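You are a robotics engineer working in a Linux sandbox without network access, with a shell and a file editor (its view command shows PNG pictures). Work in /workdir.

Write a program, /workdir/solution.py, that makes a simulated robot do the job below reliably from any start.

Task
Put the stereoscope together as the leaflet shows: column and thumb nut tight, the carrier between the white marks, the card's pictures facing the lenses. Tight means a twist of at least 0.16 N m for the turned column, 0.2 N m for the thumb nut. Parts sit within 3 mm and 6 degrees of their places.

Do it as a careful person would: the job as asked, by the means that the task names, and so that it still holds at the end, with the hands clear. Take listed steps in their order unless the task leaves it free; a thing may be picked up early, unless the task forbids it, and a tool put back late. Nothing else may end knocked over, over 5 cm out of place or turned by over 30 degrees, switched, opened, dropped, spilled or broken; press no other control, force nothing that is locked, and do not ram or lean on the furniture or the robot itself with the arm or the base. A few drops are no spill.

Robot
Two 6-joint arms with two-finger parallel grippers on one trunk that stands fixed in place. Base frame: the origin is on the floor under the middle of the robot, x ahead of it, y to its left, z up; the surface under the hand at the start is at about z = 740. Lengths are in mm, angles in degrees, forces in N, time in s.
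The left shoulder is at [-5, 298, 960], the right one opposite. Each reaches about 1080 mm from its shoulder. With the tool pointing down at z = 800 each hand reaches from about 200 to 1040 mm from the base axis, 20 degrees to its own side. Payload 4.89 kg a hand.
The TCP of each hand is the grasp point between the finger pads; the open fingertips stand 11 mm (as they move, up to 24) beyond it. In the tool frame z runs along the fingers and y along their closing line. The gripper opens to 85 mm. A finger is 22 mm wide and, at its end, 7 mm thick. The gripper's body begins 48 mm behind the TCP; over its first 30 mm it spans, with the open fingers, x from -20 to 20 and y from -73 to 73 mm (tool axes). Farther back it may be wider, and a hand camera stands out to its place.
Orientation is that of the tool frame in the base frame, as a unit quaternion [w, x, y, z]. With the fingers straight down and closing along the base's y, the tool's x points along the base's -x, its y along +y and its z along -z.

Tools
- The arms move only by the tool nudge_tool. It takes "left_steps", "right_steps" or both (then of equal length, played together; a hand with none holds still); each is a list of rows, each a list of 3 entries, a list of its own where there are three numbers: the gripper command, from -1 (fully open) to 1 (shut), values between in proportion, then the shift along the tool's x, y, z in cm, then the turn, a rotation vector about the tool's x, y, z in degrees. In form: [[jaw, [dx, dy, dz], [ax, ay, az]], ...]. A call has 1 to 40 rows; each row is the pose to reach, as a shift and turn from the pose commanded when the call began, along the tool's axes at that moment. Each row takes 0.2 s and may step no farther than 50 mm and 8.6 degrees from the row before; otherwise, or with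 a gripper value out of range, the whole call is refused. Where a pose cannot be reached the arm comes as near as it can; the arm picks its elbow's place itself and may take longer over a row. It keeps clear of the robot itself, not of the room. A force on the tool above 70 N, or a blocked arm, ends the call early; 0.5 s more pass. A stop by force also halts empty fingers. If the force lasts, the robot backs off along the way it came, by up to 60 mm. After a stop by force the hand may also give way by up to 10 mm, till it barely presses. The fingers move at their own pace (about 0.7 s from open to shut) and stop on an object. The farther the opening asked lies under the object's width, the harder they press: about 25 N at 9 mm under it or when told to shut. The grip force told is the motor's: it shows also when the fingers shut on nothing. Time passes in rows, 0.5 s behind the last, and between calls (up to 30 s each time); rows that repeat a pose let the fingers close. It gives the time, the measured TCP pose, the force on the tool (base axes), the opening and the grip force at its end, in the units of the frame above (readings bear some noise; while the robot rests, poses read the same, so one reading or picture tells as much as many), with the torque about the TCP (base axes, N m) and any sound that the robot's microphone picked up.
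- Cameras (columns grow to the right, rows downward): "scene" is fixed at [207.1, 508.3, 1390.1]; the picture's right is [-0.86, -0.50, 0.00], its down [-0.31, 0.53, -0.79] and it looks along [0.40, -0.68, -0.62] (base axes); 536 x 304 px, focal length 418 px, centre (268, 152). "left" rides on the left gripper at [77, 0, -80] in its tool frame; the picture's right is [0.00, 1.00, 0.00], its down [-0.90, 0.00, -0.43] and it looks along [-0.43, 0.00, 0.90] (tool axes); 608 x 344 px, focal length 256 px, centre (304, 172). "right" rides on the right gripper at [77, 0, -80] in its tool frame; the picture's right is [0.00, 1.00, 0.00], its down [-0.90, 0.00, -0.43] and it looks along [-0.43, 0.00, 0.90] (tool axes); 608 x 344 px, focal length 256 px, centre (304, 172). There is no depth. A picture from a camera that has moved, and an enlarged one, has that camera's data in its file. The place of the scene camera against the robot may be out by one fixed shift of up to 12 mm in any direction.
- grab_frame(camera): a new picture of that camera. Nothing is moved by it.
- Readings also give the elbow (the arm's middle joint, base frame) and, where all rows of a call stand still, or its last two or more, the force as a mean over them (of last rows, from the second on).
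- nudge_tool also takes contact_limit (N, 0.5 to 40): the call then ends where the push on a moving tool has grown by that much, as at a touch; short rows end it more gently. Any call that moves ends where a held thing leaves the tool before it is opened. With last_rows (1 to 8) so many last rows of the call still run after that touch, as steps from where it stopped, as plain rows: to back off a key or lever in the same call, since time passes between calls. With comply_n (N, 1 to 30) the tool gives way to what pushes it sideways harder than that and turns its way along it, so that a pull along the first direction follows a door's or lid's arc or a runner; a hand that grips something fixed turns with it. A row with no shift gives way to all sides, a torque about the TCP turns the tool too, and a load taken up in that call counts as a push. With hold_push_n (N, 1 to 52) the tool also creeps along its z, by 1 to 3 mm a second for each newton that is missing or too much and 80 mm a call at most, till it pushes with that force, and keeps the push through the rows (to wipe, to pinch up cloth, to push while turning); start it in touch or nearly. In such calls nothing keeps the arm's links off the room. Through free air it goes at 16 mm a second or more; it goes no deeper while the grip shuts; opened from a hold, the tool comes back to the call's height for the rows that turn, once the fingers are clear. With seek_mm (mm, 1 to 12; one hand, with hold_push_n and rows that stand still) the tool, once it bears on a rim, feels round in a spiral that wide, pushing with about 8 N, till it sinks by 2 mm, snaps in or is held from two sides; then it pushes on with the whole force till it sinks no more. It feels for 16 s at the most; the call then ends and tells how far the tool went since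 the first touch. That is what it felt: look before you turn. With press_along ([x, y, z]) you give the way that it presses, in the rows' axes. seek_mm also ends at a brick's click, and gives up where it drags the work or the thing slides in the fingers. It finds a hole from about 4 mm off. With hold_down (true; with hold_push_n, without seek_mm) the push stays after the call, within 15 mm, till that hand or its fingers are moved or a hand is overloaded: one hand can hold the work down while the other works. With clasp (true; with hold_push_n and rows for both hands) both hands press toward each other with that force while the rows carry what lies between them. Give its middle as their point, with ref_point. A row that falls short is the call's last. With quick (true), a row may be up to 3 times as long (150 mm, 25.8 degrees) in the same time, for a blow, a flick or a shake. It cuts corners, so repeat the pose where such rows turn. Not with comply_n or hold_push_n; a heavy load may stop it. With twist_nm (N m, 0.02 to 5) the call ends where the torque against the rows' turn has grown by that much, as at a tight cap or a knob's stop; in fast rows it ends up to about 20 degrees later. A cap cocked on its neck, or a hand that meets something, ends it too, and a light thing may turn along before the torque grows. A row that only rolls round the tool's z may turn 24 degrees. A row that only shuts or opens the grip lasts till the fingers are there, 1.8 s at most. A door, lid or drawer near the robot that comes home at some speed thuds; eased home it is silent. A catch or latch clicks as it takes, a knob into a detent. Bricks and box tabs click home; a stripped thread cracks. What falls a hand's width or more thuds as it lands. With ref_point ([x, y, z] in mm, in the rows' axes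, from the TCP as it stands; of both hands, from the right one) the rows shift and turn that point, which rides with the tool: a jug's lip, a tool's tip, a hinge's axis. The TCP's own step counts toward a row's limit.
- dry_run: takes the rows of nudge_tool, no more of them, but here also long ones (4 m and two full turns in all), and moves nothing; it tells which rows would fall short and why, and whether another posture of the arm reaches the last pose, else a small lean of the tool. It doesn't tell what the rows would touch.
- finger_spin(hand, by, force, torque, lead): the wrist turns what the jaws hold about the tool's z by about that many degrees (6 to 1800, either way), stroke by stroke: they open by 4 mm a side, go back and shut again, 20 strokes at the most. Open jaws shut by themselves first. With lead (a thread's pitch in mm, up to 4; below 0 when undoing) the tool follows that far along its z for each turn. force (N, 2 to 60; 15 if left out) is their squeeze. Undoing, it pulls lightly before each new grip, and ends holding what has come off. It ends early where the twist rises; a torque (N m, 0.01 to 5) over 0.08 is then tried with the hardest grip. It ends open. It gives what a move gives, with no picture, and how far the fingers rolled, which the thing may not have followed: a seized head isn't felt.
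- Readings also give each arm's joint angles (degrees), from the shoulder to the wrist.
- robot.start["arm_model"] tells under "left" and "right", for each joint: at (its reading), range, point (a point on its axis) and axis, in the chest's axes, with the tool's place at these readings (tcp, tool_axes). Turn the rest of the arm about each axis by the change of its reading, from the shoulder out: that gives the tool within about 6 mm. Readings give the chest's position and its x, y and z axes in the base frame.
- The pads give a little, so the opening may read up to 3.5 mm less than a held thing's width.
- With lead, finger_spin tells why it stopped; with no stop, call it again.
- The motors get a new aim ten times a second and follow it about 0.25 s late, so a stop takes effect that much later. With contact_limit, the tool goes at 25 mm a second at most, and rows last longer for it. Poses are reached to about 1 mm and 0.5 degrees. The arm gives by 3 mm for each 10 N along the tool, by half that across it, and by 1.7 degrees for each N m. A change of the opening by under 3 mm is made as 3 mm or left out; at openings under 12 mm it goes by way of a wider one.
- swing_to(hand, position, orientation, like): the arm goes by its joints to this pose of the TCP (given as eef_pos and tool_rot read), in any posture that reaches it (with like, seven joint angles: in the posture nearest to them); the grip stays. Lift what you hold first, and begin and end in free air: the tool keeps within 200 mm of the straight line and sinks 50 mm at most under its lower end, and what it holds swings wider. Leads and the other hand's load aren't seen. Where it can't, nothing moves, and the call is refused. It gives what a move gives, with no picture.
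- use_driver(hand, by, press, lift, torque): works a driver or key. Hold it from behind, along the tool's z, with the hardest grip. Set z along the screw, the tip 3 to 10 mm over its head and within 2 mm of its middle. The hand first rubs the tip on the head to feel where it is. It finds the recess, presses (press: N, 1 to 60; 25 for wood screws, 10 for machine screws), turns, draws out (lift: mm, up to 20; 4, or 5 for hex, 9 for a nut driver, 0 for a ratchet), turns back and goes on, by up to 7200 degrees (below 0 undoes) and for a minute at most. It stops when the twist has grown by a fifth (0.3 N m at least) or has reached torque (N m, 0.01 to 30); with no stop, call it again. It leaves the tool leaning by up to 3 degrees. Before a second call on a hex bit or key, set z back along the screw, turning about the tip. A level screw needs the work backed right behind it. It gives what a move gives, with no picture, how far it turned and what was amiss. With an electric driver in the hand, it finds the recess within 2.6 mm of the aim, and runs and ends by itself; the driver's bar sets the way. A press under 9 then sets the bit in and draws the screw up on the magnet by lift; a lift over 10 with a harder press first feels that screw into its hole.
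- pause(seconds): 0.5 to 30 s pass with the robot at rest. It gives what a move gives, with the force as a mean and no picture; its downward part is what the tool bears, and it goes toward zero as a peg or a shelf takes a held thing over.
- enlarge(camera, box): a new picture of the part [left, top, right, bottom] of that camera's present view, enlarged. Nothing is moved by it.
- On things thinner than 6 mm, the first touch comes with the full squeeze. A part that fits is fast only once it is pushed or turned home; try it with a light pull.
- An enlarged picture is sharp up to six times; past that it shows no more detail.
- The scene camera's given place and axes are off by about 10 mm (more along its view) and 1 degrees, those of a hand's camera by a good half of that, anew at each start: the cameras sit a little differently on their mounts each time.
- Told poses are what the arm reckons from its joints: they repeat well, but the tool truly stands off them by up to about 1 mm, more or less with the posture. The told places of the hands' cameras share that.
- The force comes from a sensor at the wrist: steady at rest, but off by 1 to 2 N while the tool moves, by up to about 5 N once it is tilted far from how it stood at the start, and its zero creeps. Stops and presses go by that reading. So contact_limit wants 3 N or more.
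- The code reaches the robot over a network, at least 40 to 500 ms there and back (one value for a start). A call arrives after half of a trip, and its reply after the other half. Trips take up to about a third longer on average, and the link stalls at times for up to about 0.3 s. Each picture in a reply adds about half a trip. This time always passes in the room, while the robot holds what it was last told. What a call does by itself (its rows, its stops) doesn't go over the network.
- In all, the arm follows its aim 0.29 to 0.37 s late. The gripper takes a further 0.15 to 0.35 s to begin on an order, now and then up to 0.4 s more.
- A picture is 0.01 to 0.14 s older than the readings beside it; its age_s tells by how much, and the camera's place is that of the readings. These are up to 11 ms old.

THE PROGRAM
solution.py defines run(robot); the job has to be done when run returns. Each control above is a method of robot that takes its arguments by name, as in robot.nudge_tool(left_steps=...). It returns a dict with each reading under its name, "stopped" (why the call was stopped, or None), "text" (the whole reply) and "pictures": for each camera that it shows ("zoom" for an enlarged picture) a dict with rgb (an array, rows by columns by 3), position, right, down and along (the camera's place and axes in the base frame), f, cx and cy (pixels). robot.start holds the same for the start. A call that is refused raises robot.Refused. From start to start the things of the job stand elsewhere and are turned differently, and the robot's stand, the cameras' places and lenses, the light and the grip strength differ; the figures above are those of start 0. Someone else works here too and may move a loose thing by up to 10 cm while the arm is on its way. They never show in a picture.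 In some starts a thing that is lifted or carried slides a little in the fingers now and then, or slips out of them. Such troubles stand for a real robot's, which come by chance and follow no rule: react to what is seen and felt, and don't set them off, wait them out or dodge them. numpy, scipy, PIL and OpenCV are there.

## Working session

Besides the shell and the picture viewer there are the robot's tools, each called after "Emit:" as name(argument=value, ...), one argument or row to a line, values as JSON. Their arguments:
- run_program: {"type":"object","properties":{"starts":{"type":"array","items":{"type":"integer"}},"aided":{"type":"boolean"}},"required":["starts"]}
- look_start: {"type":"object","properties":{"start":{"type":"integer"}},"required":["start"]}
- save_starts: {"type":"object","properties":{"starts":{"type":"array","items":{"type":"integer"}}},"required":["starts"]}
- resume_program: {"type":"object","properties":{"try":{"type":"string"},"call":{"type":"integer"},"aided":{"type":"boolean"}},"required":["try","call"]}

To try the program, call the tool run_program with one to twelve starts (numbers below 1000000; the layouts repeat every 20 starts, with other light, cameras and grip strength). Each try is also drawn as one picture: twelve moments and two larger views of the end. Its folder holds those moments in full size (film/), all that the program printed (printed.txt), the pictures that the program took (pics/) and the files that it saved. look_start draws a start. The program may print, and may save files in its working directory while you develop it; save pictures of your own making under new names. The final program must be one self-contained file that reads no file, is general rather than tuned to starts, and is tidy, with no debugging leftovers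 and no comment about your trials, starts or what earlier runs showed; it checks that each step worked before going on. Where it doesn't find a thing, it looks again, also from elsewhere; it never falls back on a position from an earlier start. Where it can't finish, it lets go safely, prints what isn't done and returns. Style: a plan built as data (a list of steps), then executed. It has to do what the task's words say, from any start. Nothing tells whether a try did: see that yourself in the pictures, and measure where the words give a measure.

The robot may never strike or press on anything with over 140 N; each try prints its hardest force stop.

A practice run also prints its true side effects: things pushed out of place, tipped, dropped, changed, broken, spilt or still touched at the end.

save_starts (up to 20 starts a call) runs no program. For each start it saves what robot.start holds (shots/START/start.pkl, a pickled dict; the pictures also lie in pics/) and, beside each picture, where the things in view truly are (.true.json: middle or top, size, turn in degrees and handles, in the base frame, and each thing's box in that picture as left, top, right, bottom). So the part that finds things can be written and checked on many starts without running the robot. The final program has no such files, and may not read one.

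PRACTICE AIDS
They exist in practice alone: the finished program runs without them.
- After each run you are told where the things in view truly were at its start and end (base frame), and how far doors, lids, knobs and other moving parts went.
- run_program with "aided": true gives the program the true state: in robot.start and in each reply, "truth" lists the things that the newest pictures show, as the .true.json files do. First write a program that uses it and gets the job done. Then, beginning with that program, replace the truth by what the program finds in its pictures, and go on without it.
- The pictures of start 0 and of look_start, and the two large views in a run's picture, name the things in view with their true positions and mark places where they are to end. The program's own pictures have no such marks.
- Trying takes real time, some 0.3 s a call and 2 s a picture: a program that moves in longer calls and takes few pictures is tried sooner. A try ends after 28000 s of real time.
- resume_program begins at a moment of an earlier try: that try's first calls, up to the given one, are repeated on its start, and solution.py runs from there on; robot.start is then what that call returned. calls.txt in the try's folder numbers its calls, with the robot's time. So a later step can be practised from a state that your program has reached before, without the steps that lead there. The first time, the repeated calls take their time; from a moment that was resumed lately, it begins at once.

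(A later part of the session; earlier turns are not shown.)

```bash
cd /workdir/dev/src; cat 40_room.py
```

```text
# ----------------------------------------------------------------------------------------------------------------
# Planning: free ways, grips and viewpoints
# ----------------------------------------------------------------------------------------------------------------

NEIGHBOURS = Shape([box((-700, 300), (30, 700), (0, 40), 'air'), box((-700, 300), (160, 700), (0, 130), 'air'),
                    box((0, 300), (100, 700), (0, 270), 'air')], spacing=200)

PARKED = dict(left=shift(380, 380, 1130) @ DOWN, right=shift(380, -340, 1130) @ DOWN)


def space(a, b):
    """The least distance between two sets of balls."""
    return (cdist(a[:, :3], b[:, :3]) - a[:, 3:] - b[:, 3]).min()


@dataclass
class Grasp:
    """How an arm takes a part (the part then lying at start), and the pose in which it is to leave it."""
    arm: Arm
    hold: Hold
    lean: float
    tool: np.ndarray
    start: np.ndarray
    end: np.ndarray
    cost: float


class Room:
    """What stands on the table, and where the arms may go."""
    HOVER, TRANSIT, SNUG, SAG = 70.0, 105.0, 1.4, 25.0

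    def __init__(self, arms):
        self.arms, self.bodies, self.fences = arms, {}, []
        self.wall, self.back = -1000.0, 1200.0
        self.tried = collections.Counter()

    def fence_in(self):
        """Keeps the arms out of the place to the left of the parts, and from behind the leaflet."""
        leaflet = self.bodies['leaflet'].balls()
        left = max(body.balls()[:, 1].max() for body in self.bodies.values())
        self.fences = [Body(NEIGHBOURS, shift(leaflet[:, 0].min(), left, TABLE))]
        self.back = leaflet[:, 0].max() + 10

    def other(self, arm):
        return self.arms[1 - self.arms.index(arm)]

    def others(self, *left_out):
        busy = list(left_out) + [arm.load.body for arm in self.arms if arm.load]
        return [body for body in self.bodies.values() if body not in busy] + self.fences

    def clearance(self, balls, bodies):
        low, high = (balls[:, :3] - balls[:, 3:]).min(0), (balls[:, :3] + balls[:, 3:]).max(0)
        near = [b for b in bodies if norm(np.clip(b.middle, low, high) - b.middle) < b.shape.radius + 40]
        return min([low[2] - TABLE, low[1] - self.wall - 10, self.back - high[0]] + [b.clearance(balls) for b in near])

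    def room_at(self, arm, pose, opening, bodies, cargo=()):
        """How much room there is round an arm, its hand and its cargo (balls in the tool frame) at a pose."""
        links = arm.links(pose)
        if links is None:
            return -100.0
        hand = placed(pose, np.vstack([hand_balls(round(opening)), *cargo]))
        return min(self.clearance(links, bodies) - 3, self.clearance(hand, bodies))

    def room_below(self, arm, pose, bodies):
        """How much room would be left round the arm's load at a pose if it slid down in the fingers."""
        return self.clearance(placed(raised(pose, -self.SAG), arm.cargo), bodies) if arm.load else 40.0

    def route(self, arm, goal):
        """Poses that lead the arm and what it holds to the goal, or None."""
        bodies, cargo = self.others(), arm.cargo
        still = self.other(arm).bulk(self.other(arm).pose)

        def room(pose):
            return np.array([self.room_at(arm, pose, arm.opening, bodies, [cargo]), space(arm.bulk(pose), still),
                             self.room_below(arm, pose, bodies)])

        def above(pose, height):
            pose = raised(pose, max(0.0, height - pose[2, 3]))
            inward = unit((arm.base - pose[:3, 3]) * (1, 1, 0))
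            return next((p for p in (shift(*inward * d) @ pose for d in range(0, 200, 20)) if arm.links(p) is not None),
                        pose)

        def wanted(pose):
            return np.min([(13.5, 13.5, 3)] + [least for at, least in ends if apart(at, pose) < 80], 0)

        start = above(arm.pose, 0)
        ends = [(pose, np.maximum(room(pose), (-20, -20, -50)) - 1.5) for pose in (start, goal)]
        hanging = np.vstack([hand_balls(round(arm.opening)), cargo])
        low = max(TABLE + self.TRANSIT + pose[2, 3] - placed(pose, hanging)[:, 2].min() for pose in (start, goal))
        low = low if apart(start, goal) > 120 else 0.0
        top = max(start[2, 3], goal[2, 3], low)
        centre = arm.rolled(np.array([560, arm.base[1] * 0.45, 1120]), -UP, (arm.roll(start) + arm.roll(goal)) / 2)
        detours = [[above(start, h), above(goal, h)] for h in (low, top, top + 40, top + 90, top + 150, top + 220)]
        detours += [[above(start, h), centre, above(goal, h)] for h in (top + 40, 1060, 1130)]
        backed = [pose @ shift(z=-100) for pose in (start, goal)]
        detours += [[backed[0], above(backed[0], h), above(backed[1], h), backed[1]] for h in (top + 90, top + 220)]
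        detours += [[shift(*way) @ start, above(shift(*way) @ start, h), above(goal, h)]
                    for distance in (50, 100) for way in circle(distance, 0, sides=8) for h in (top + 10, top + 90)]
        for detour in detours:
            corners = [start] + detour + [goal]
            legs = [(a, b) for a, b in zip(corners, corners[1:]) if max(gap(a, b)) > 0.5] or [(start, goal)]
            if all((room(pose) >= wanted(pose)).all() for a, b in legs for pose in arm.swing(a, b, 16, 6)):
                legs = [(arm.pose, start)] + legs if apart(arm.pose, start) > 1 else legs
                return [pose for a, b in legs for pose in arm.swing(a, b, *((36, 7) if arm.load else (44, 14))) + [b]]
        return None

    def handling_cost(self, arm, hold, tool, part, pose, rise, bodies):
        """The cost of gripping or releasing a part at a pose and moving it up from there, or None if that won't go."""
        at = straightened(part.kind, pose) @ tool
        lean, slant, least = angle(at[:3, 2], -UP), abs(at[2, 1]), 40.0
        if lean > 62 or slant > 0.35 or any(arm.links(raised(at, h)) is None for h in (0, rise)):
            return None
        parked = self.other(arm).bulk(PARKED[self.other(arm).side])
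        if space(arm.bulk(raised(at @ shift(z=-self.HOVER), 170)), parked) < 15:
            return None
        itself = [] if hold.inside else [replace(part, pose=pose)]
        for there, opening, near in ((at, hold.approach, bodies + itself), (at, hold.width, bodies),
                                     (at @ shift(z=-self.HOVER), hold.approach, bodies),
                                     (at @ shift(z=-self.HOVER / 2), hold.approach, bodies),
                                     (raised(at, rise / 2), hold.width, bodies), (raised(at, rise), hold.width, bodies)):
            least = min(least, self.room_at(arm, there, opening, near))
            if least < self.SNUG:
                return None
        return lean / 60 + max(0.0, lean - 45) / 25 + 3 * slant + (arm.roll(at) / 200) ** 2 + max(0.0, 5 - least) / 20

    def grasp(self, part, ends, rise, bodies, fitting=True, start=None):
        """The best way to bring a part from where it lies to one of the poses in ends, or None.

        Fitting is left to the right arm, and to the holds that are made for it. Ways that were tried count as worse.
        """
        start, turns, best = part.pose if start is None else start, likenesses(part.kind), None
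        holds = [hold for hold in HOLDS[part.kind] if hold.fitting or not fitting]
        options = [(hold.cost + hold.fitting * abs(lean) / 60 + (arm.side == 'left') + 0.3 * self.tried[arm, hold, lean],
                    arm, hold, lean, flip) for arm in self.arms[:1 if fitting else 2] for hold in holds
                   for lean in hold.leans for flip in (SIDES if len(turns) == 1 else [1])]
        for cost, arm, hold, lean, flip in sorted(options, key=lambda option: option[0]):
            if best and cost > best.cost - 0.3:
                break
            tool, chosen = hold.tool(lean, flip), []
            for poses in ([start], ends):
                rated = [(self.handling_cost(arm, hold, tool, part, p @ t, rise, bodies), p @ t)
                         for p in poses for t in turns]
                rated = [r for r in rated if r[0] is not None]
                if not rated:
                    break
                chosen.append(min(rated, key=lambda r: r[0]))
            else:
                total = cost + chosen[0][0] + chosen[1][0]
                if not best or total < best.cost:
                    best = Grasp(arm, hold, lean, tool, chosen[0][1], chosen[1][1], total)
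        return best

    def rolls(self, arm, position, opening, bodies):
        """The widest range over which the last joint can turn a hand that points down there."""
        free = [(self.room_at(arm, arm.rolled(position, -UP, roll), opening, bodies) > self.SNUG, roll)
                for roll in range(-160, 161, 10)]
        runs = [[roll for _, roll in run] for is_free, run in itertools.groupby(free, lambda f: f[0]) if is_free]
        widest = max(runs, key=len, default=[])
        if len(widest) < 8:
            raise Trouble('there is no room to turn the hand')
        return widest[0], widest[-1]

    def open_ground(self, part):
        """A place on the table for the part, with much room round it."""
        taken = np.vstack([body.balls() for body in self.others(part)])[:, :2]
        grid = np.array(list(itertools.product(range(440, 741, 20), np.arange(self.wall + 240, 60, 20))))
        room = cdist(grid, taken).min(1) - part.shape.radius
        return shift(*grid[np.argmax(np.minimum(room, 70) - 0.08 * norm(grid - (570, -150), axis=1))], TABLE)

    def drag(self, part):
        """How to slide a cramped part into the open: an arm, its pose with the shut fingertips on the part, and a shift."""
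        bodies, balls = self.others(part), part.balls()
        taken = np.vstack([apply(body.pose, body.shape.skin[::5]) for body in bodies if body not in self.fences])[:, :2]
        room = np.clip(min(body.clearance(balls) for body in bodies), -1, 3) - 2

        def openness(way):
            points = balls[:, :2] + way[:2]
            return (min(70, cdist(points, taken).min(), (points[:, 1].min() - self.wall) / 2, points[:, 0].min() - 360)
                    - 0.1 * norm(way) - 0.08 * norm(points.mean(0) - (570, -150)))

        ways = sorted(np.vstack([circle(distance, 0, sides=16) for distance in (60, 100, 150)]), key=openness)[:-25:-1]
        ways = [way for way in ways if all(body.clearance(balls + np.r_[way * share, 0]) > room
                                           for share in np.linspace(0.1, 1, 10) for body in bodies)]
        top = apply(part.pose, part.shape.skin[part.shape.skin_normals @ part.pose[2, :3] > 0.85])
        top = top[np.argsort(norm(top[:, :2] - part.middle[:2], axis=1))]
        for way, spot, lean, arm in itertools.product(ways[:5], top[:len(top) // 2:1 + len(top) // 8], (0, 30, 45, 58),
                                                      self.arms):
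            for bearing, roll in itertools.product(range(0, 360, 30), (0, 180, 90, -90) if lean else [0]):
                axes = turn(z=bearing) @ turn(y=lean) @ DOWN @ turn(z=roll)
                tips = placed(axes, hand_balls(0)[hand_balls(0)[:, 3] == 1])[:, :3] - UP
                pose = shift(*spot - tips[tips[:, 2] < tips[:, 2].min() + 0.3].mean(0)) @ axes
                poses = [pose, raised(pose, 12), raised(pose, 12) @ shift(z=-self.HOVER)]
                poses += [shift(*way * share) @ pose for share in (0.33, 0.67, 1)]
                if (part.clearance(placed(raised(pose, 3), hand_balls(0))) > 0
                        and all(self.room_at(arm, there, 0, bodies) > self.SNUG for there in poses)):
                    return arm, pose, way
        raise Trouble(f'there is no way to get at the {part.kind}')

    def tipping(self, rail):
        """How to push the rail off its narrow side: an arm, its poses before and after, and the rail's pose then."""
        bodies, way = self.others(rail), unit(-rail.pose[:3, 2] * (1, 1, 0))
        fallen = shift(*way * 16) @ levelled(rail.pose, TABLE)
        if min(body.clearance(rail.balls(fallen)) for body in bodies) < 2:
            return None
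        for x, arm, bearing in itertools.product((10, 50, -20, 90), self.arms, (90, -90, 0, 180)):
            spot = apply(rail.pose, (x, 0, 32)) + UP * (8 + fingertip(0))
            start = shift(*spot) @ turn(z=heading(way) + bearing) @ DOWN
            end = shift(*way * 34) @ start
            if all(self.room_at(arm, raised(pose, height), 0, bodies) > 4 for pose in (start, end) for height in (0, 40)):
                return arm, start, end, fallen
        return None

    def slots(self, kind, others):
        """The poses in the holder that are meant for such a part and are free."""
        if kind not in SLOTS or 'holder' not in self.bodies:
            return []
        poses = [self.bodies['holder'].pose @ t @ shift(*slot) for t in likenesses('holder') for slot in SLOTS[kind]]
        return [pose for pose in poses if all(apart(pose, body.pose) > 60 for body in others if body.kind in SLOTS)]

    def has_space_for(self, body, known):
        """Whether a body can be at its pose, with the known ones where they are."""
        points = body.balls()
        slotted = any(apart(slot, body.pose) < 8 and abs(slot - body.pose)[2, 3] < 4 for slot in self.slots(body.kind, []))
        solid = [other for other in known if body.kind != 'foot' and not (slotted and other.kind == 'holder')]
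        return (points[:, 1].min() > self.wall - 10 and points[:, 0].max() < 1200
                and (body.kind != 'leaflet' or points[:, 0].min() > 700)
                and not any(overlap(body, other) for other in solid + self.fences))

    def stands(self, part):
        """Upright poses in which a part can be put aside."""
        if part.kind == 'card':
            return self.slots('card', self.others(part))
        ground = self.open_ground(part)
        return [ground @ turn(z=yaw) for yaw in range(0, 360 // TURNS.get(part.kind, 1), 30)]

    def showing_places(self, arm, near):
        """Tool poses near a given one at which the held part hangs over, and shows against, the bare table."""
        bodies, cargo = self.others(), arm.cargo

        def cost(pose):
            points, total = apply(pose, cargo[:, :3]), gap(pose, near)[0] / 450
            for eye, weight in (((pose @ CAMERA)[:3, 3], 1.0), (raised(pose, 1000)[:3, 3], 0.4)):
                behind = eye + (points - eye) * (eye[2] - TABLE - 1) / np.maximum(eye[2] - points[:, 2:], 10)
                total += weight * hidden(behind, eye, bodies).mean()
            return total

        ways = [way for height in (15, 60) for r in (0, 50, 100) for way in circle(r, height, sides=8 if r else 1)]
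        poses = sorted((shift(*way) @ near for way in ways), key=cost)
        return (pose for pose in poses if self.room_at(arm, pose, arm.opening, bodies, [cargo]) > 18
                and self.room_below(arm, pose, bodies) > 5)

    def viewpoints(self, arm, points, earlier=()):
        """Tool poses from which the arm's camera sees the points well and from a new side, the best first.

        A thin upright thing is best seen on its face.
        """
        middle = (points.min(0) + points.max(0)) / 2
        distance = max(210.0, 1.5 * norm(points - middle, axis=1).max())
        bodies, rated = self.others(), []
        face = np.linalg.eigh(np.cov(points[:, :2].T))[1][:, 0]
        face *= np.ptp(points[:, :2] @ face) < 10
        screens = [body for body in self.bodies.values() if body.clearance(np.c_[points[::5], 0 * points[::5, 0]]) > 1.2]

        def slant(tool):
            sideways = unit(middle - (tool @ CAMERA)[:3, 3]) * (1, 1, 0)
            return sideways / max(0.43, norm(sideways))

        for bearing, lean, extra in itertools.product(range(0, 360, 30), (0, -20, 16), (0, 80)):
            axes = turn(z=bearing) @ DOWN @ turn(y=lean)
            along = (axes @ CAMERA)[:3, 2]
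            eye = middle - along * (distance + extra)
            pose = shift(*(eye - (axes @ CAMERA)[:3, 3])) @ axes
            if arm.links(pose) is not None:
                novelty = min([0.7 * abs(np.cross(slant(pose), slant(tool))[2]) + 0.15 * norm(slant(pose) - slant(tool)) ** 2
                               for tool in earlier] + [1.1])
                effort = abs(arm.roll(pose) - arm.roll(arm.pose)) / 400 + abs(lean) / 100 + extra / 200
                rated.append((effort - novelty - 1.5 * abs(along[:2] @ face) + 2 * hidden(points, eye, screens).mean(), pose))
        for _, pose in sorted(rated, key=lambda r: r[0]):
            if self.room_at(arm, pose, arm.opening, bodies, [arm.cargo]) > 15:
                yield pose
```

```bash
cd /workdir/dev/src; cat 50_bench.py
```

```text
# ----------------------------------------------------------------------------------------------------------------
# Looking, moving, taking and setting down
# ----------------------------------------------------------------------------------------------------------------

GRIPPED = (1.5, 0.4, 1.5, 0.8, 1.5, 0.8)
UNMOVED = (0.15, 0.4, 0.15, 0.8, 0.15, 0.8)
SLID = (0.15, 0.4, 8, 0.8, 4, 0.8)


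def sights(body, near=None, radius=45.0):
    """Points just off a body's upper skin: all over it, or round a place."""
    shape = body.shape
    points, normals = apply(body.pose, shape.skin + shape.skin_normals), shape.skin_normals @ body.pose[2, :3]
    keep = (normals > -0.5) & (near is None or norm(points[:, :2] - near[:2], axis=1) < radius)
    return points[keep][::1 + keep.sum() // 120]


def confirm(body, views, spread, reach=6.0):
    """Fits a body to close views, of which the newest must show it too; it is an error if it is not there."""
    before = body.pose
    if locate(body, views, spread, reach) < 0.4 or edge_share(body, views[-1:]) < 0.27:
        body.pose = before
        raise Trouble(f'the {body.kind} is not where it was')


class Bench:
    """The two arms at the table."""

    def __init__(self, robot):
        self.link = Link(robot)
        self.right, self.left = Arm(self.link, 'right'), Arm(self.link, 'left')
        self.room = Room([self.right, self.left])
        self.bodies = self.room.bodies

    def go(self, arm, goals, **options):
        """Takes the tool to the first of the goals to which there is a free way."""
        for goal in goals:
            if max(gap(arm.pose, goal)) < 1.5:
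                return
            route = self.room.route(arm, goal)
            if route:
                arm.move(route + [goal], quick=arm.load is None, **options)
                if gap(arm.pose, goal)[0] > 6:
                    raise Trouble(f'the {arm.side} arm fell short')
                return
        raise Trouble(f'there is no free way for the {arm.side} arm')

    def park(self, arm):
        if gap(arm.pose, PARKED[arm.side])[0] > 20:
            self.go(arm, [PARKED[arm.side]])

    def travel(self, arm, goals):
        """Moves one arm, with the other one parked."""
        self.park(self.room.other(arm))
        self.go(arm, goals)

    def picture(self, arm, points=None, margin=8.0):
        """A view of the points, or a whole one, from where the hand is."""
        if points is not None:
            points = np.vstack([points + (a * margin, b * margin, 0) for a in SIDES for b in SIDES])
        if arm.load:
            arm.load.body.pose = arm.pose @ arm.load.grip
        return arm.picture([replace(b) if arm.load and b is arm.load.body else b for b in self.bodies.values()], points)

    def look_round(self, arm, points, count, earlier=(), margin=12.0):
        """Views of the points from that many sides, other than those of the earlier tool poses."""
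        views = []
        for _ in range(count):
            poses = self.room.viewpoints(arm, points, list(earlier) + [view.tool for view in views])
            self.travel(arm, itertools.islice(poses, 8))
            views.append(self.picture(arm, points, margin))
        return views

    def calibrate(self, arm):
        """Finds how a camera sits, from the finger pads at two openings, before another background if need be."""
        for bearing in (0, 40, -40):
            self.travel(arm, [shift(450, PARKED[arm.side][1, 3] / 2, 1100) @ turn(z=bearing) @ DOWN])
            pads, fits = [], []
            for opening in (70, 30):
                arm.set_fingers(opening)
                body = Body(pad_shape(arm.opening), np.eye(4))
                view = arm.picture([], apply(arm.pose, [c + (0, s * 12, s * 8) for c in body.shape.corners for s in SIDES]))
                pads.append(Guess(body, [view.without(view.screens[-1]).from_tool()], (0.02, 0.05, 0.05, 0.02, 0.02, 0.02)))
            for start in itertools.product((0, -6, 6, -12, 12), (0, -6, 6), (0, -11, 11)):
                arm.mount.pose = shift(*start)
                fits.append((min(fit(pads, (7, 4, 2.5, 1.5, 0.8), arm.mount)), arm.mount.pose))
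            arm.mount.pose = max(fits, key=lambda f: f[0])[1]
            if min(fit(pads, (3, 2, 1, 0.7), arm.mount)) > 0.55:
                arm.pads = pads
                return
        raise Trouble(f'the {arm.side} camera does not show the finger pads clearly')

    @staticmethod
    def fit_in_hand(arm, view, start, spread, reach=0.0):
        """The share of the held part's outline that a view shows near a pose in the hand, and the pose it has there.

        A slide shows in the edges that run across the picture; the hood and the card have too few of those.
        """
        part = replace(arm.load.body, pose=start)
        guess = Guess(part, [view.from_tool((1, 1) if part.kind in ('hood', 'card') else (0.1, 3))], spread, arm.pinch)
        if reach:
            guess.search(reach, 5, (2, 4))
        return fit([guess], (2.0, 1.2, 0.8))[0], part.pose

    def check_grip(self, arm, near):
        """Looks at the held part near a pose of it, and follows it if it has slid."""
        load = arm.load
        self.travel(arm, itertools.islice(self.room.showing_places(arm, near @ inv(load.grip)), 4))
        view = self.picture(arm, sights(replace(load.body, pose=arm.pose @ load.grip)))
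        if not arm.holds():
            raise Trouble(f'the {load.body.kind} has slipped out of the fingers')
        del view.screens[:-1]
        self.follow_slide(arm, view)

    def follow_slide(self, arm, view):
        """Finds how far the held part has slid down or swung. The card is seen edge on, where this does not show."""
        load = arm.load
        share, seen = self.fit_in_hand(arm, view, load.seen, SLID)
        for drop, swing in itertools.product((0, 18), (0, 8, -8, 16, -16, 24, -24)):
            start = arm.pinch @ shift(z=drop) @ turn(y=swing) @ inv(arm.pinch) @ load.seen
            other = self.fit_in_hand(arm, view, start, SLID, 10)
            share, seen = other if other[0] > share + 0.04 else (share, seen)
            if share > 0.9 * load.share:
                break
        if share < 0.55 * load.share:
            raise Trouble(f'the {load.body.kind} does not show in the fingers as it should')
        moved = load.body.kind != 'card' and max(gap(seen, load.seen)) > 1.3
        if moved and share > self.fit_in_hand(arm, view, load.seen, UNMOVED)[0] + 0.12:
            load.grip, load.seen = seen @ inv(load.seen) @ load.grip, seen

    def take(self, part, grasp, views, spread):
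        """Closes the fingers on a part; it is looked at again over it and when the fingers stand round it."""
        arm, hold, part.pose = grasp.arm, grasp.hold, grasp.start
        self.room.tried[arm, hold, grasp.lean] += 1
        self.travel(arm, [straightened(part.kind, part.pose) @ grasp.tool @ shift(z=-Room.HOVER)])
        arm.set_fingers(hold.approach)
        views = views + [self.picture(arm, sights(part))]
        confirm(part, views, spread, 4)
        goal = straightened(part.kind, part.pose) @ grasp.tool
        near = goal @ shift(z=-hold.reach - 10)
        if arm.play(between(arm.pose, near, 8) + between(near, goal, 2.5) + [goal], contact_limit=5)['stopped']:
            if gap(arm.pose, goal)[0] > 3:
                raise Trouble(f'the fingers met something on their way round the {part.kind}')
            goal = raised(goal, max(0.0, arm.pose[2, 3] - goal[2, 3]) + 1.2)
        arm.settle(goal)
        views.append(self.picture(arm, sights(part)))
        confirm(part, views, spread, 2)
        part.pose, free = straightened(part.kind, part.pose), arm.weigh()
        arm.set_fingers(0)
        if not max(0.9, hold.width - 5) < arm.opening < hold.width + 4:
            raise Trouble(f'the fingers did not close on the {part.kind}')
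        view = self.picture(arm, sights(part))
        miss = to_vector(inv(part.pose @ grasp.tool) @ view.tool) * (1, 0, 1, 0, 1, 0)
        arm.load = Load(part, hold, part.pose, free, inv(grasp.tool @ from_vector(miss)))
        arm.load.share, seen = self.fit_in_hand(arm, view.without(part), arm.load.grip, GRIPPED)
        arm.load.seen = seen if max(gap(seen, arm.load.grip)) < 3 else arm.load.grip

    @staticmethod
    def lift(arm, height):
        arm.move(between(arm.pose, raised(arm.pose, height), 8) + [raised(arm.pose, height)])

    def lift_off(self, arm, height):
        """Lifts the part that was just gripped; if anything hangs on it, both go back down."""
        start, kind = arm.pose, arm.load.body.kind
        self.lift(arm, height)
        if arm.weigh() - arm.load.free > (2.3 if kind in SLOTS else 4.0):
            arm.play(between(arm.pose, start, 2), contact_limit=6)
            self.release(arm, arm.load.hold.approach)
            raise Trouble(f'something hangs on the {kind}')

    @staticmethod
    def lower(arm, seat, depth):
        """Lowers the held part by depth onto its seat, until it touches; returns how far above the seat it is."""
        top = depth + 5
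        start = raised(seat, top) @ inv(arm.load.grip)
        over = raised(start, max(0.0, arm.height_over(seat) - top))
        if not arm.play(between(arm.pose, over, 4, 2) + between(over, start, 3) + [start], contact_limit=5)['stopped']:
            arm.settle(start, arm.load.grip)
            middle = np.linspace(depth - 5, 4, int(max(0, np.ceil((depth - 9) / 2.3))))
            heights = np.minimum.accumulate(np.r_[np.arange(top - 1, depth - 4.5, -1), middle, np.arange(3, -6, -1)])
            arm.play([raised(start, height - top) for height in heights], contact_limit=3.5)
        return arm.height_over(seat)

    def insert(self, arm, seat, depth, slack, offsets):
        """Tries the held part at offsets from its seat, across and along the closing line; tells whether it went in."""
        axes, highest = unit(arm.pose[:3, :2].T * (1, 1, 0)), 0.0
        for offset in offsets:
            height = self.lower(arm, shift(*offset @ axes) @ seat, depth)
            if height < max(slack, highest - 0.8 * depth):
                return True
            highest = max(highest, height)
            self.lift(arm, depth + 5)
        return False

    def feel(self, arm, seat, depth, slack):
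        """Feels round for the way onto a stud; tells whether the held part went on."""
        self.lower(arm, seat, depth)
        arm.play([arm.pose] * 2, hold_push_n=6, seek_mm=3, press_along=(-UP @ arm.pose[:3, :3]).tolist())
        if arm.height_over(seat) < slack:
            return True
        self.lift(arm, depth + 5)
        return False

    @staticmethod
    def release(arm, opening):
        """Opens the fingers and draws them back."""
        if arm.load:
            arm.load.body.pose, arm.load = arm.pose @ arm.load.grip, None
        arm.set_fingers(opening)
        away = arm.pose @ shift(z=-Room.HOVER)
        arm.move(between(arm.pose, away, 15) + [away])

    def set_down(self, arm, pose):
        """Stands the held part at a pose on the table or in a slot of the holder."""
        self.check_grip(arm, raised(pose, 30))
        self.go(arm, [raised(pose, 40) @ inv(arm.load.grip)], contact_limit=6)
        if arm.load.body.kind == 'card':
            self.insert(arm, pose, 10, 7, [(0, 0.7 * k) for k in (0, 1, -1, 2, -2, 3, -3, 4, -4, 0)])
        else:
            self.lower(arm, pose, 5)
        self.release(arm, arm.load.hold.approach)

    def slide(self, arm, touch, goal):
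        """Presses the fingertips on what lies under them at the pose touch, and slides it along to the goal."""
        arm.set_fingers(0)
        self.travel(arm, [raised(touch, 12) @ shift(z=-Room.HOVER)])
        arm.move(between(arm.pose, raised(touch, 12), 10), contact_limit=5)
        if not arm.play(between(arm.pose, raised(touch, -6), 1.5), contact_limit=3)['stopped']:
            raise Trouble('the fingertips met nothing to slide')
        arm.move(between(arm.pose, goal @ inv(touch) @ arm.pose, 6, 3), hold_push_n=4,
                 press_along=(-UP @ arm.pose[:3, :3]).tolist())
        self.lift(arm, 15)

    def push(self, arm, start, end):
        """Brings the shut fingers down to a pose beside something, and pushes it gently from there."""
        arm.set_fingers(0)
        self.travel(arm, [raised(start, 40)])
        arm.move(between(arm.pose, start, 4) + between(start, end, 3) + [end] * 3, contact_limit=5)
        self.lift(arm, 40)

    def let_go(self, arm):
        """Frees a hand after a mishap. What it still holds goes back onto the table, by touch alone if need be."""
        if arm.load and arm.holds():
            place = origin = arm.load.origin
            if floor_under(arm.load.body.kind, origin)[2, 3] > TABLE + 3:
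                place = min(self.room.stands(arm.load.body), key=lambda pose: gap(pose, origin)[1], default=origin)
            with contextlib.suppress(Trouble):
                self.lift(arm, max(5.0, min(70.0, TABLE + 230 - (arm.pose @ arm.load.grip)[2, 3])))
                return self.set_down(arm, place)
        if arm.load and arm.holds():
            with contextlib.suppress(Trouble):
                self.travel(arm, [raised(place, 60) @ inv(arm.load.grip)])
            floor = raised(arm.pose, TABLE - 3 - placed(arm.pose, arm.cargo)[:, 2].min())
            arm.play(between(arm.pose, floor, 4), contact_limit=4)
            return self.release(arm, arm.load.hold.approach)
        if arm.load:
            arm.load.body.pose, arm.load = levelled(arm.pose @ arm.load.grip, TABLE), None
        if self.room.clearance(placed(arm.pose, hand_balls(round(arm.opening))), self.room.others()) < 20:
            self.release(arm, arm.opening + 12 if arm.aim < 1 < arm.opening else arm.aim)

    def screw(self, arm, seat, twist, rolls):
        """Turns the held part clockwise, stroke by stroke, until it takes the twist and a margin.

        The margin is cut each time that the fingers slip round the part first.
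        """
        part, hold, height = arm.load.body, arm.load.hold, arm.height_over(seat)
        part.pose, arm.load = levelled(arm.pose @ arm.load.grip, seat[2, 3]), None
        low = (part.pose @ hold.tool(0, 1))[:3, 3]
        centre, zero = apply(inv(arm.pose), np.r_[low[:2], arm.pose[2, 3]]), arm.twist
        margins, most = [0.07, 0.06, 0.04, 0.02], 0.0

        def stroke(by, pace, **options):
            count = int(np.ceil(by / pace))
            rows = [(0, 0, 0, 0, 0, by * i / count) for i in range(1, count + 1)]
            return arm.send(rows, ref_point=centre.tolist(), **options)['stopped']

        for _ in range(5 + int((max(height, 0) + 3) / PITCH * 360 / (rolls[1] - rolls[0] - 25))):
            start = arm.roll(arm.pose)
            snug = most > 0.12 or stroke(max(5.0, rolls[1] - 25 - start), 23.5 if height > 2.2 else 12,
                                         hold_push_n=6, twist_nm=0.14) or arm.twist - zero > 0.1
            for _ in range(min(20, int((rolls[1] - arm.roll(arm.pose)) / 3))) if snug else ():
                stroke(3, 3)
                most = max(most, arm.twist - zero)
                if most >= twist + margins[0]:
                    return
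            margins = margins[1:] if most > 0.12 else margins
            if not margins:
                break
            height = max(0.0, height - (arm.roll(arm.pose) - start) / 360 * PITCH)
            arm.aim, by = hold.width + 9, rolls[0] - arm.roll(arm.pose)
            count, rise = int(np.ceil(abs(by) / 23.5)), (inv(arm.commanded) @ arm.pose)[2, 3]
            arm.send([np.zeros(6)] + [(0, 0, rise, 0, 0, by * i / count) for i in range(count + 1)])
            zero, centre = arm.twist, np.zeros(3)
            arm.move([arm.rolled(low + UP * height, -UP, arm.roll(arm.pose))] * 2, opening=0)
            if arm.opening < hold.width - 5:
                raise Trouble(f'the {part.kind} has come off its thread')
        raise Trouble(f'the {part.kind} does not get tight')
```

```bash
cd /workdir/dev/src; cat 60_job.py
```

```text
# ----------------------------------------------------------------------------------------------------------------
# The job
# ----------------------------------------------------------------------------------------------------------------

# Rounds of places (x, y, bearing) from which the table is looked over; the later ones are for what is still missing.
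LOOKOUTS = [[(450, -150, 0), (450, -350, 0), (700, -320, 0), (790, -280, -20), (720, -250, -90), (720, -20, 60),
             (620, 150, -80), (450, 60, 0)],
            [(420, -60, -100), (400, -280, 100), (560, -380, -50), (600, -200, 120), (800, -120, 0), (700, 100, 20)]]
LARGEST_FIRST = ['foot', 'holder', 'leaflet', 'rail', 'hood', 'nut', 'column', 'carrier', 'board', 'fin', 'card',
                 'lens 1', 'lens 2']
# Rounds of offsets at which a part is tried on its seat; its grip and its base are looked at before each round.
TRIALS = [[(0, 0)], [(0, 0), (0.9, 0), (-0.9, 0), (0, 0.7), (0, -0.7)], [(0, 0), (1.8, 0), (-1.8, 0), (0, 1.4), (0, -1.4)],
          [(1, 1), (-1, -1), (1, -1), (-1, 1), (0, 0)]]
ATTEMPTS = 10


class Job(Bench):
    """Carries out the plan, and keeps track of the steps that are done."""

    def __init__(self, robot):
        super().__init__(robot)
        self.done, self.bearing, self.surveyed, self.handled = [], 0.0, False, None

    @property
    def pending(self):
        return next((step for step in PLAN if step not in self.done), None)

    def seat(self, step):
        return seat_of(step, self.bodies, self.bearing)

    def survey(self):
        """Finds everything that is not yet fitted, and the foot with what is."""
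        if not self.right.pads:
            wall = Scan([self.right.first_view]).wall()
            self.room.wall = wall + 10 if wall else min(-500.0, self.right.pose[1, 3] - 90)
            self.calibrate(self.right)
        fitted = [name for name in STEPS if STEPS[name] in self.done or self.is_up(STEPS[name])]
        missing = sorted((name for name in LARGEST_FIRST if name not in fitted), key=lambda name: name == self.handled)
        views = []
        for lookouts in LOOKOUTS:
            self.right.set_fingers(0)
            for x, y, bearing in lookouts:
                self.travel(self.right, [shift(x - back, y + back, 1100) @ turn(z=bearing) @ DOWN for back in (0, 60, 120)])
                views.append(self.picture(self.right))
            scan = Scan(views)
            self.room.wall = scan.wall() or self.room.wall
            for source in (None, scan):
                for name in list(missing):
                    if self.find(name, views, source, fitted, missing):
                        missing.remove(name)
            if not self.room.fences:
                guesses = [Guess(body, views, standing(body)) for body in self.bodies.values() if body.kind != 'leaflet']
                fit(self.right.pads + guesses, (3, 2, 1.2), self.right.mount)
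            if not missing:
                break
        if 'leaflet' in self.bodies and not self.room.fences:
            self.room.fence_in()
        if not set(missing) <= self.bodies.keys():
            raise Trouble('not found: ' + ', '.join(missing))
        if self.handled in missing and apart(self.bodies[self.handled].pose, self.seat(STEPS[self.handled])) < 60:
            self.bodies[self.handled].pose = self.seat(STEPS[self.handled])
        self.surveyed = True

    def find(self, name, views, scan, fitted, missing):
        """Searches the views for one thing, and notes where it is; tells whether it was found.

        Without a scan it is only looked for where it was.
        """
        kind, earlier = name.split()[0], self.bodies.get(name)
        if scan is None and (earlier is None or name == self.handled):
            return False
        known = [body for other, body in self.bodies.items() if other not in missing]
        for view in views:
            view.screens[:-1] = known
        allowed = functools.partial(self.room.has_space_for, known=known)
        poses = ([earlier.pose] if earlier else []) + (self.room.slots(kind, known) if scan else [])
        poses += [self.seat(STEPS[name])] if name == self.handled else []
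        find = unmoved = best_find([Body(SHAPES[kind], pose, kind) for pose in poses], views, allowed, 0.1)
        if scan and (name == self.handled or not find.sure):
            groups = [candidates([scan.places(kind, rest)], views, allowed)
                      for rest in range(kind == 'card', len(rests(kind)))]
            find = max(find, best_find(itertools.chain(*groups), views, allowed), key=lambda f: f.rank)
        moved = not unmoved.likely or apart(find.body.pose, unmoved.body.pose) > 5
        if scan and earlier and kind in HOLDS and (moved or name == self.handled):
            find = self.find_fallen(earlier, find, views, known, allowed)
        if not (find.likely if scan else find.sure):
            return False
        body = self.bodies[name] = replace(find.body, pose=straightened(kind, find.body.pose))
        if name == 'foot' and earlier and apart(body.pose, earlier.pose) > 3:
            self.move_along(fitted, shift(*(body.pose - earlier.pose)[:2, 3]))
        if name == 'foot' and 'rail' in fitted:
            self.follow_rail(views)
        return True

    def find_fallen(self, part, find, views, known, allowed):
        """Looks closely where a part was last, and where it now seems to be: it may lie on or against other things."""
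        if find.sure and find.edges > 0.65 and all(body.clearance(find.body.balls()) > 15 for body in known):
            return find
        props = [body for body in self.bodies.values() if body is not part]
        tops = [body.pose[2, 3] + top for body in known if (top := dict(holder=16, rail=12).get(body.kind))]

        def borne(body):
            points = body.balls()
            rests_on_table = points[:, 2].min() < TABLE + 2 and not is_askew(body.kind, body.pose)
            return (rests_on_table or min(prop.clearance(points) for prop in props) < 6) and allowed(body)

        best, seeming = Find(None), [find.body] if find.likely else []
        for spot in [part] + [body for body in seeming if apart(body.pose, part.pose) > 60]:
            middle, close = spot.middle[:2], []
            with contextlib.suppress(Trouble):
                close = self.look_round(self.right, circle(part.shape.radius + 20, TABLE + 30, *middle), 4, margin=60)
            for view in close:
                view.screens[:-1] = known
            close += sorted(views, key=lambda view: norm(view.pixels(spot.middle) - view.centre))[:4]
            scans = [Scan(close, middle - 170, middle + 170, floor, known) for floor in [TABLE] + tops]
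            streams = [scan.places(part.kind, posture) for scan in scans for posture in range(len(postures(part.kind)))]
            bodies = [body for body in seeming if apart(body.pose, spot.pose) <= 60]
            found = best_find(itertools.chain(bodies, candidates(streams, close, borne, 10)), close, allowed, eager=False)
            best = max(best, found, key=lambda f: f.rank)
            if best.sure:
                break
        return best

    def move_along(self, names, change):
        for name in names:
            self.bodies[name].pose = change @ self.bodies[name].pose

    def follow_rail(self, views):
        """Finds which way the rail points on the column, and turns what stands on it along."""
        rail, axis = self.bodies['rail'], self.bodies['column'].pose
        scan = Scan(views, axis[:2, 3] - 200, axis[:2, 3] + 200, seat_height('rail'))
        near = itertools.islice((body for _, body in scan.places('rail') if apart(body.pose, axis) < 35), 3)
        bearings = [heading(body.pose[:3, 0]) + side for body in near for side in (0, 180)] + [heading(rail.pose[:3, 0])]
        trials = [replace(rail, pose=seat_of(STEPS['rail'], self.bodies, bearing)) for bearing in bearings]
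        views = [view.without(rail) for view in views]
        share, best = max(((locate(trial, views, MOUNTED, 5), trial) for trial in trials), key=lambda r: r[0])
        if share < 0.4:
            raise Trouble('the rail does not show on the column')
        pose = levelled(best.pose, seat_height('rail'))
        self.move_along([step.part for step in PLAN[3:] if step in self.done], pose @ inv(rail.pose))
        rail.pose, self.bearing = pose, heading(pose[:3, 0])

    def choose_bearing(self):
        """The way the rail is to point so that every part can be put on with the least trouble."""

        def cost(bearing):
            bodies, total = {name: replace(body) for name, body in self.bodies.items()}, 0.0
            for step in PLAN[1:]:
                part, seat = bodies[step.part], seat_of(step, bodies, bearing)
                others = [body for body in bodies.values() if body is not part] + self.room.fences
                fixed = [bodies[name] for name in ('leaflet', 'holder', 'card') if bodies[name] is not part]
                grasp = self.room.grasp(part, [seat], step.rise, others)
                detour = grasp or self.room.grasp(part, [seat], step.rise, others, start=seat)
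                total += grasp.cost if grasp else detour.cost + 4 if detour else 50
                total += max(0.0, 38 - self.room.clearance(part.balls(seat), fixed)) / 4
                way_up = np.vstack([part.balls(raised(part.pose, height)) for height in (60, 100, 140)])
                aloft = [body for body in others if body.pose[2, 3] > TABLE + 90]
                total += 3 * (self.room.clearance(way_up, aloft) < 20)
                if grasp and aloft:
                    hand = placed(grasp.start @ grasp.tool, hand_balls(grasp.hold.approach))
                    total += max(0.0, 20 - min(body.clearance(hand) for body in aloft)) / 10
                if step.part == 'nut':
                    bodies['rail'].pose = bodies['rail'].pose @ turn(z=-8)
                part.pose = seat
            return total

        costs = np.array([cost(bearing) for bearing in range(0, 360, 20)])
        return 20.0 * np.argmin(costs + 0.3 * np.minimum(np.roll(costs, 1) + np.roll(costs, -1), 60))

    def is_up(self, step):
        """Whether the step's part was last seen at its place, well seated or not."""
        if not {step.part, step.base} <= self.bodies.keys() or (step.base in STEPS and STEPS[step.base] not in self.done):
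            return False
        pose = self.bodies[step.part].pose
        return apart(pose, self.bodies[step.base].pose @ shift(*step.seat)) < 25 and pose[2, 3] > seat_height(step.part) - 8

    def own_seat(self, step):
        """The seat of a part that is up; what can turn about the column's axis keeps its heading."""
        return seat_of(step, self.bodies, heading(self.bodies[step.part].pose[:3, 0]))

    def fits(self, step, slack=2.4):
        distance, twist = gap(self.own_seat(step), self.bodies[step.part].pose)
        return distance < slack and twist < 4.5

    def observe(self, step, views):
        """Finds how a part that is up sits, with more views if these leave doubt; tells whether it is there at all."""
        part = self.bodies[step.part]
        for more in (0, 2):
            added = self.look_round(self.right, sights(part), more, [view.tool for view in views[-2:]])
            views = views + added
            seen = [view.without(part) for view in added or views]
            find = examine(replace(part, pose=self.own_seat(step)), seen, MOUNTED, 2)
            other = examine(part, seen, FREE, 8)
            find = other if other.edges > find.edges + 0.08 else find
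            pose = straightened(part.kind, find.body.pose)
            seat = seat_of(step, self.bodies, heading(pose[:3, 0]))
            pose = min((pose @ t for t in likenesses(part.kind)), key=lambda likeness: gap(likeness, seat)[1])
            if find.likely and (more or max(gap(pose, seat)) < 2):
                part.pose = pose
                return True
        return False

    def measure(self, name, views, reach=6.0):
        """Fits a part that is in its place to close views."""
        body = self.bodies[name]
        confirm(body, views, STANDING if name == 'foot' else MOUNTED, reach)
        body.pose = levelled(body.pose, seat_height(name))

    def look_at_base(self, step):
        """Measures the part on which the step's part is to sit; returns the views."""
        base, spot = self.bodies[step.base], self.seat(step)[:3, 3]
        first = step.base == 'foot'
        views = self.look_round(self.right, sights(base, spot, 50 if step.base == 'rail' else 110), 3 if first else 2)
        self.measure(step.base, views)
        if first:
            fit(self.right.pads + [Guess(base, views, STANDING)], (1.5, 1, 0.7), self.right.mount)
            self.measure(step.base, views, 2)
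        return views

    def look_at_part(self, part, grasp, spread):
        """Measures a part before it is taken, from another side than the hand will come; returns the views."""
        if not grasp.arm.pads:
            self.calibrate(grasp.arm)
        views = self.look_round(grasp.arm, sights(part), 1, [grasp.start @ grasp.tool])
        find = examine(part, views, spread, 8)
        if not find.likely:
            views += self.look_round(grasp.arm, sights(part), 1, [views[0].tool], margin=25)
            find = examine(part, views, spread, 16)
        if not find.likely:
            raise Trouble(f'the {part.kind} is not where it was')
        part.pose = find.body.pose
        return views

    def fetch(self, part, plan, spread):
        """Takes a part in the way that plan() gives, planning anew if it has moved; returns the grasp, if there is one."""
        for _ in range(3):
            grasp, before = plan(), part.pose
            if grasp is None:
                return None
            views = self.look_at_part(part, grasp, spread)
            if max(gap(before, part.pose)) < 3.5:
                self.take(part, replace(grasp, start=part.pose @ inv(before) @ grasp.start), views, spread)
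                return grasp
        raise Trouble(f'the {part.kind} is somewhere else at each look')

    def stages(self, step):
        """Poses to which the step's part can be brought now, and from which it takes the fewest moves to its seat."""
        part, others = self.bodies[step.part], self.room.others(self.bodies[step.part])
        places = [p for p in self.room.stands(part) if self.room.grasp(part, [self.seat(step)], step.rise, others, start=p)]
        if not places:
            raise Trouble(f'no way was found to bring the {part.kind} to its place')
        ground = self.room.open_ground(part)
        lying = [ground @ turn(z=yaw) @ rest for rest in rests(part.kind)[1:] for yaw in range(0, 360, 45)]
        for _ in range(2):
            if self.room.grasp(part, places, 30, others, fitting=False):
                break
            places = [p for p in lying if self.room.grasp(part, places, 30, others, fitting=False, start=p)]
        return places

    def restage(self, step):
        """Moves a part that lies badly, or out of the right arm's reach, toward where it can be taken for fitting."""
        part, places = self.bodies[step.part], self.stages(step)

        def plan():
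            return self.room.grasp(part, places, 30, self.room.others(part), fitting=False)

        if plan() is None:
            self.free(part)
        elif grasp := self.fetch(part, plan, standing(part)):
            self.lift_off(grasp.arm, 30)
            self.set_down(grasp.arm, grasp.end)
            part.pose = grasp.end

    def free(self, part):
        """Tips the rail off its narrow side, or slides a part that no hand can get round into the open."""
        self.surveyed = False
        if part.kind == 'rail' and abs(part.pose[2, 2]) < 0.3 and (push := self.room.tipping(part)):
            arm, start, end, part.pose = push
            self.push(arm, start, end)
        else:
            arm, touch, way = self.room.drag(part)
            self.slide(arm, touch, shift(*way) @ touch)
            part.pose = shift(*way) @ part.pose

    def put_in(self, step, end, views):
        """Carries the held part over its seat, looks at both, and lowers it until it is in."""
        arm, part, base = self.right, self.right.load.body, self.bodies[step.base]
        relative = inv(base.pose) @ end
        witness = 'foot' if step.base == 'column' else step.base
        for trial, offsets in enumerate(TRIALS):
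            waiting = base.pose @ shift(step.berth, 0, step.rise) @ relative
            self.check_grip(arm, waiting)
            if step.twist and angle(arm.load.grip[:3, 2], -UP) > 2.5:
                raise Trouble(f'the {part.kind} has tilted in the fingers')
            self.go(arm, [waiting @ inv(arm.load.grip)], contact_limit=6)
            views = views + [self.picture(arm, sights(self.bodies[witness], end[:3, 3], 65))]
            try:
                self.measure(witness, views, 2)
            except Trouble:
                views = self.look_at_base(step)
                continue
            seat = levelled(base.pose @ relative, end[2, 3])
            if self.room.room_at(arm, seat @ inv(arm.load.grip), arm.opening, self.room.others()) < 0:
                raise Trouble(f'the {part.kind} has slid too far in the fingers')
            if self.insert(arm, seat, step.depth, step.slack, offsets):
                return
            if witness == 'foot' and trial > 1 and self.feel(arm, seat, step.depth, step.slack):
                return
        raise Trouble(f'the {part.kind} does not go in')

    def perform(self, step):
        """One step of the plan, or a move that prepares it; tells whether the step is done."""
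        arm, part, up, self.handled = self.right, self.bodies[step.part], self.is_up(step), step.part
        if step.part == 'rail' and not up:
            self.bearing = self.choose_bearing()

        def plan():
            return self.room.grasp(part, [self.seat(step)], step.rise, self.room.others(part))

        views = self.look_at_base(step) if up or plan() else []
        if up and not self.observe(step, views):
            part.pose, self.handled = levelled(part.pose, TABLE), None
            raise Trouble(f'the {part.kind} is not on the {step.base}')
        seated = up and (self.fits(step, step.slack) if step.twist else self.fits(step))
        if seated and not step.twist:
            return True
        grasp = views and self.fetch(part, plan, FREE if up else standing(part))
        if not grasp:
            self.restage(step)
            return False
        end, rolls = grasp.end, None
        if step.twist:
            position = (end @ grasp.tool)[:3, 3]
            rolls = self.room.rolls(arm, position, grasp.hold.width + 9, self.room.others())
            end = arm.rolled(position, -UP, rolls[0]) @ inv(grasp.tool)
        if not seated:
            self.lift_off(arm, step.rise)
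            self.put_in(step, end, views)
        if step.twist:
            self.screw(arm, end, step.twist, rolls)
        self.release(arm, grasp.hold.approach)
        self.check(step)
        return True

    def check(self, step):
        """Looks whether the part that was just let go sits as it should."""
        part = self.bodies[step.part]
        if not self.observe(step, [self.picture(self.right, sights(part))]):
            raise Trouble(f'the {part.kind} does not show on the {step.base}')
        if not self.fits(step):
            raise Trouble(f'the {part.kind} does not sit well')
        if step.part == 'nut':
            self.follow_rail(self.look_round(self.right, sights(self.bodies['rail']), 2, margin=50))

    def inspect(self):
        """Looks the whole stereoscope over, and takes back the steps whose parts do not sit as they should."""
        views = []
        for names, count in ((('hood', 'board', 'fin', 'nut'), 2), (('carrier', 'card'), 2), (('card',), 1)):
            views += self.look_round(self.right, np.vstack([sights(self.bodies[name]) for name in names]), count)
        self.measure('rail', views)
        self.done = PLAN[:3] + [step for step in PLAN[3:] if self.observe(step, views) and self.fits(step)]

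    def work(self):
        """Goes through the plan, then inspects the result; after a mishap it finds everything anew and goes on."""
        attempts = collections.Counter()
        while True:
            step = self.pending
            attempts[step] += 1
            if attempts[step] > ATTEMPTS:
                return
            try:
                if not self.surveyed:
                    self.free_hands()
                    self.survey()
                if step is None:
                    self.inspect()
                    if len(self.done) == len(PLAN):
                        return
                elif self.perform(step):
                    self.done.append(step)
                    self.room.tried.clear()
            except Trouble as trouble:
                print(f'{step.part if step else "inspection"}: {trouble}')
                self.surveyed = False

    def free_hands(self):
        for arm in self.room.arms:
            with contextlib.suppress(Trouble):
                self.let_go(arm)

    def finish(self):
        """Clears the hands away and tells how far the job got."""
        self.free_hands()
        for arm in self.room.arms:
            with contextlib.suppress(Trouble):
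                self.park(arm)
        left = [step.part for step in PLAN if step not in self.done]
        print('Not done: ' + ', '.join(left) if left else 'The stereoscope is put together.')


def run(robot):
    job = Job(robot)
    try:
        job.work()
    finally:
        job.finish()
```

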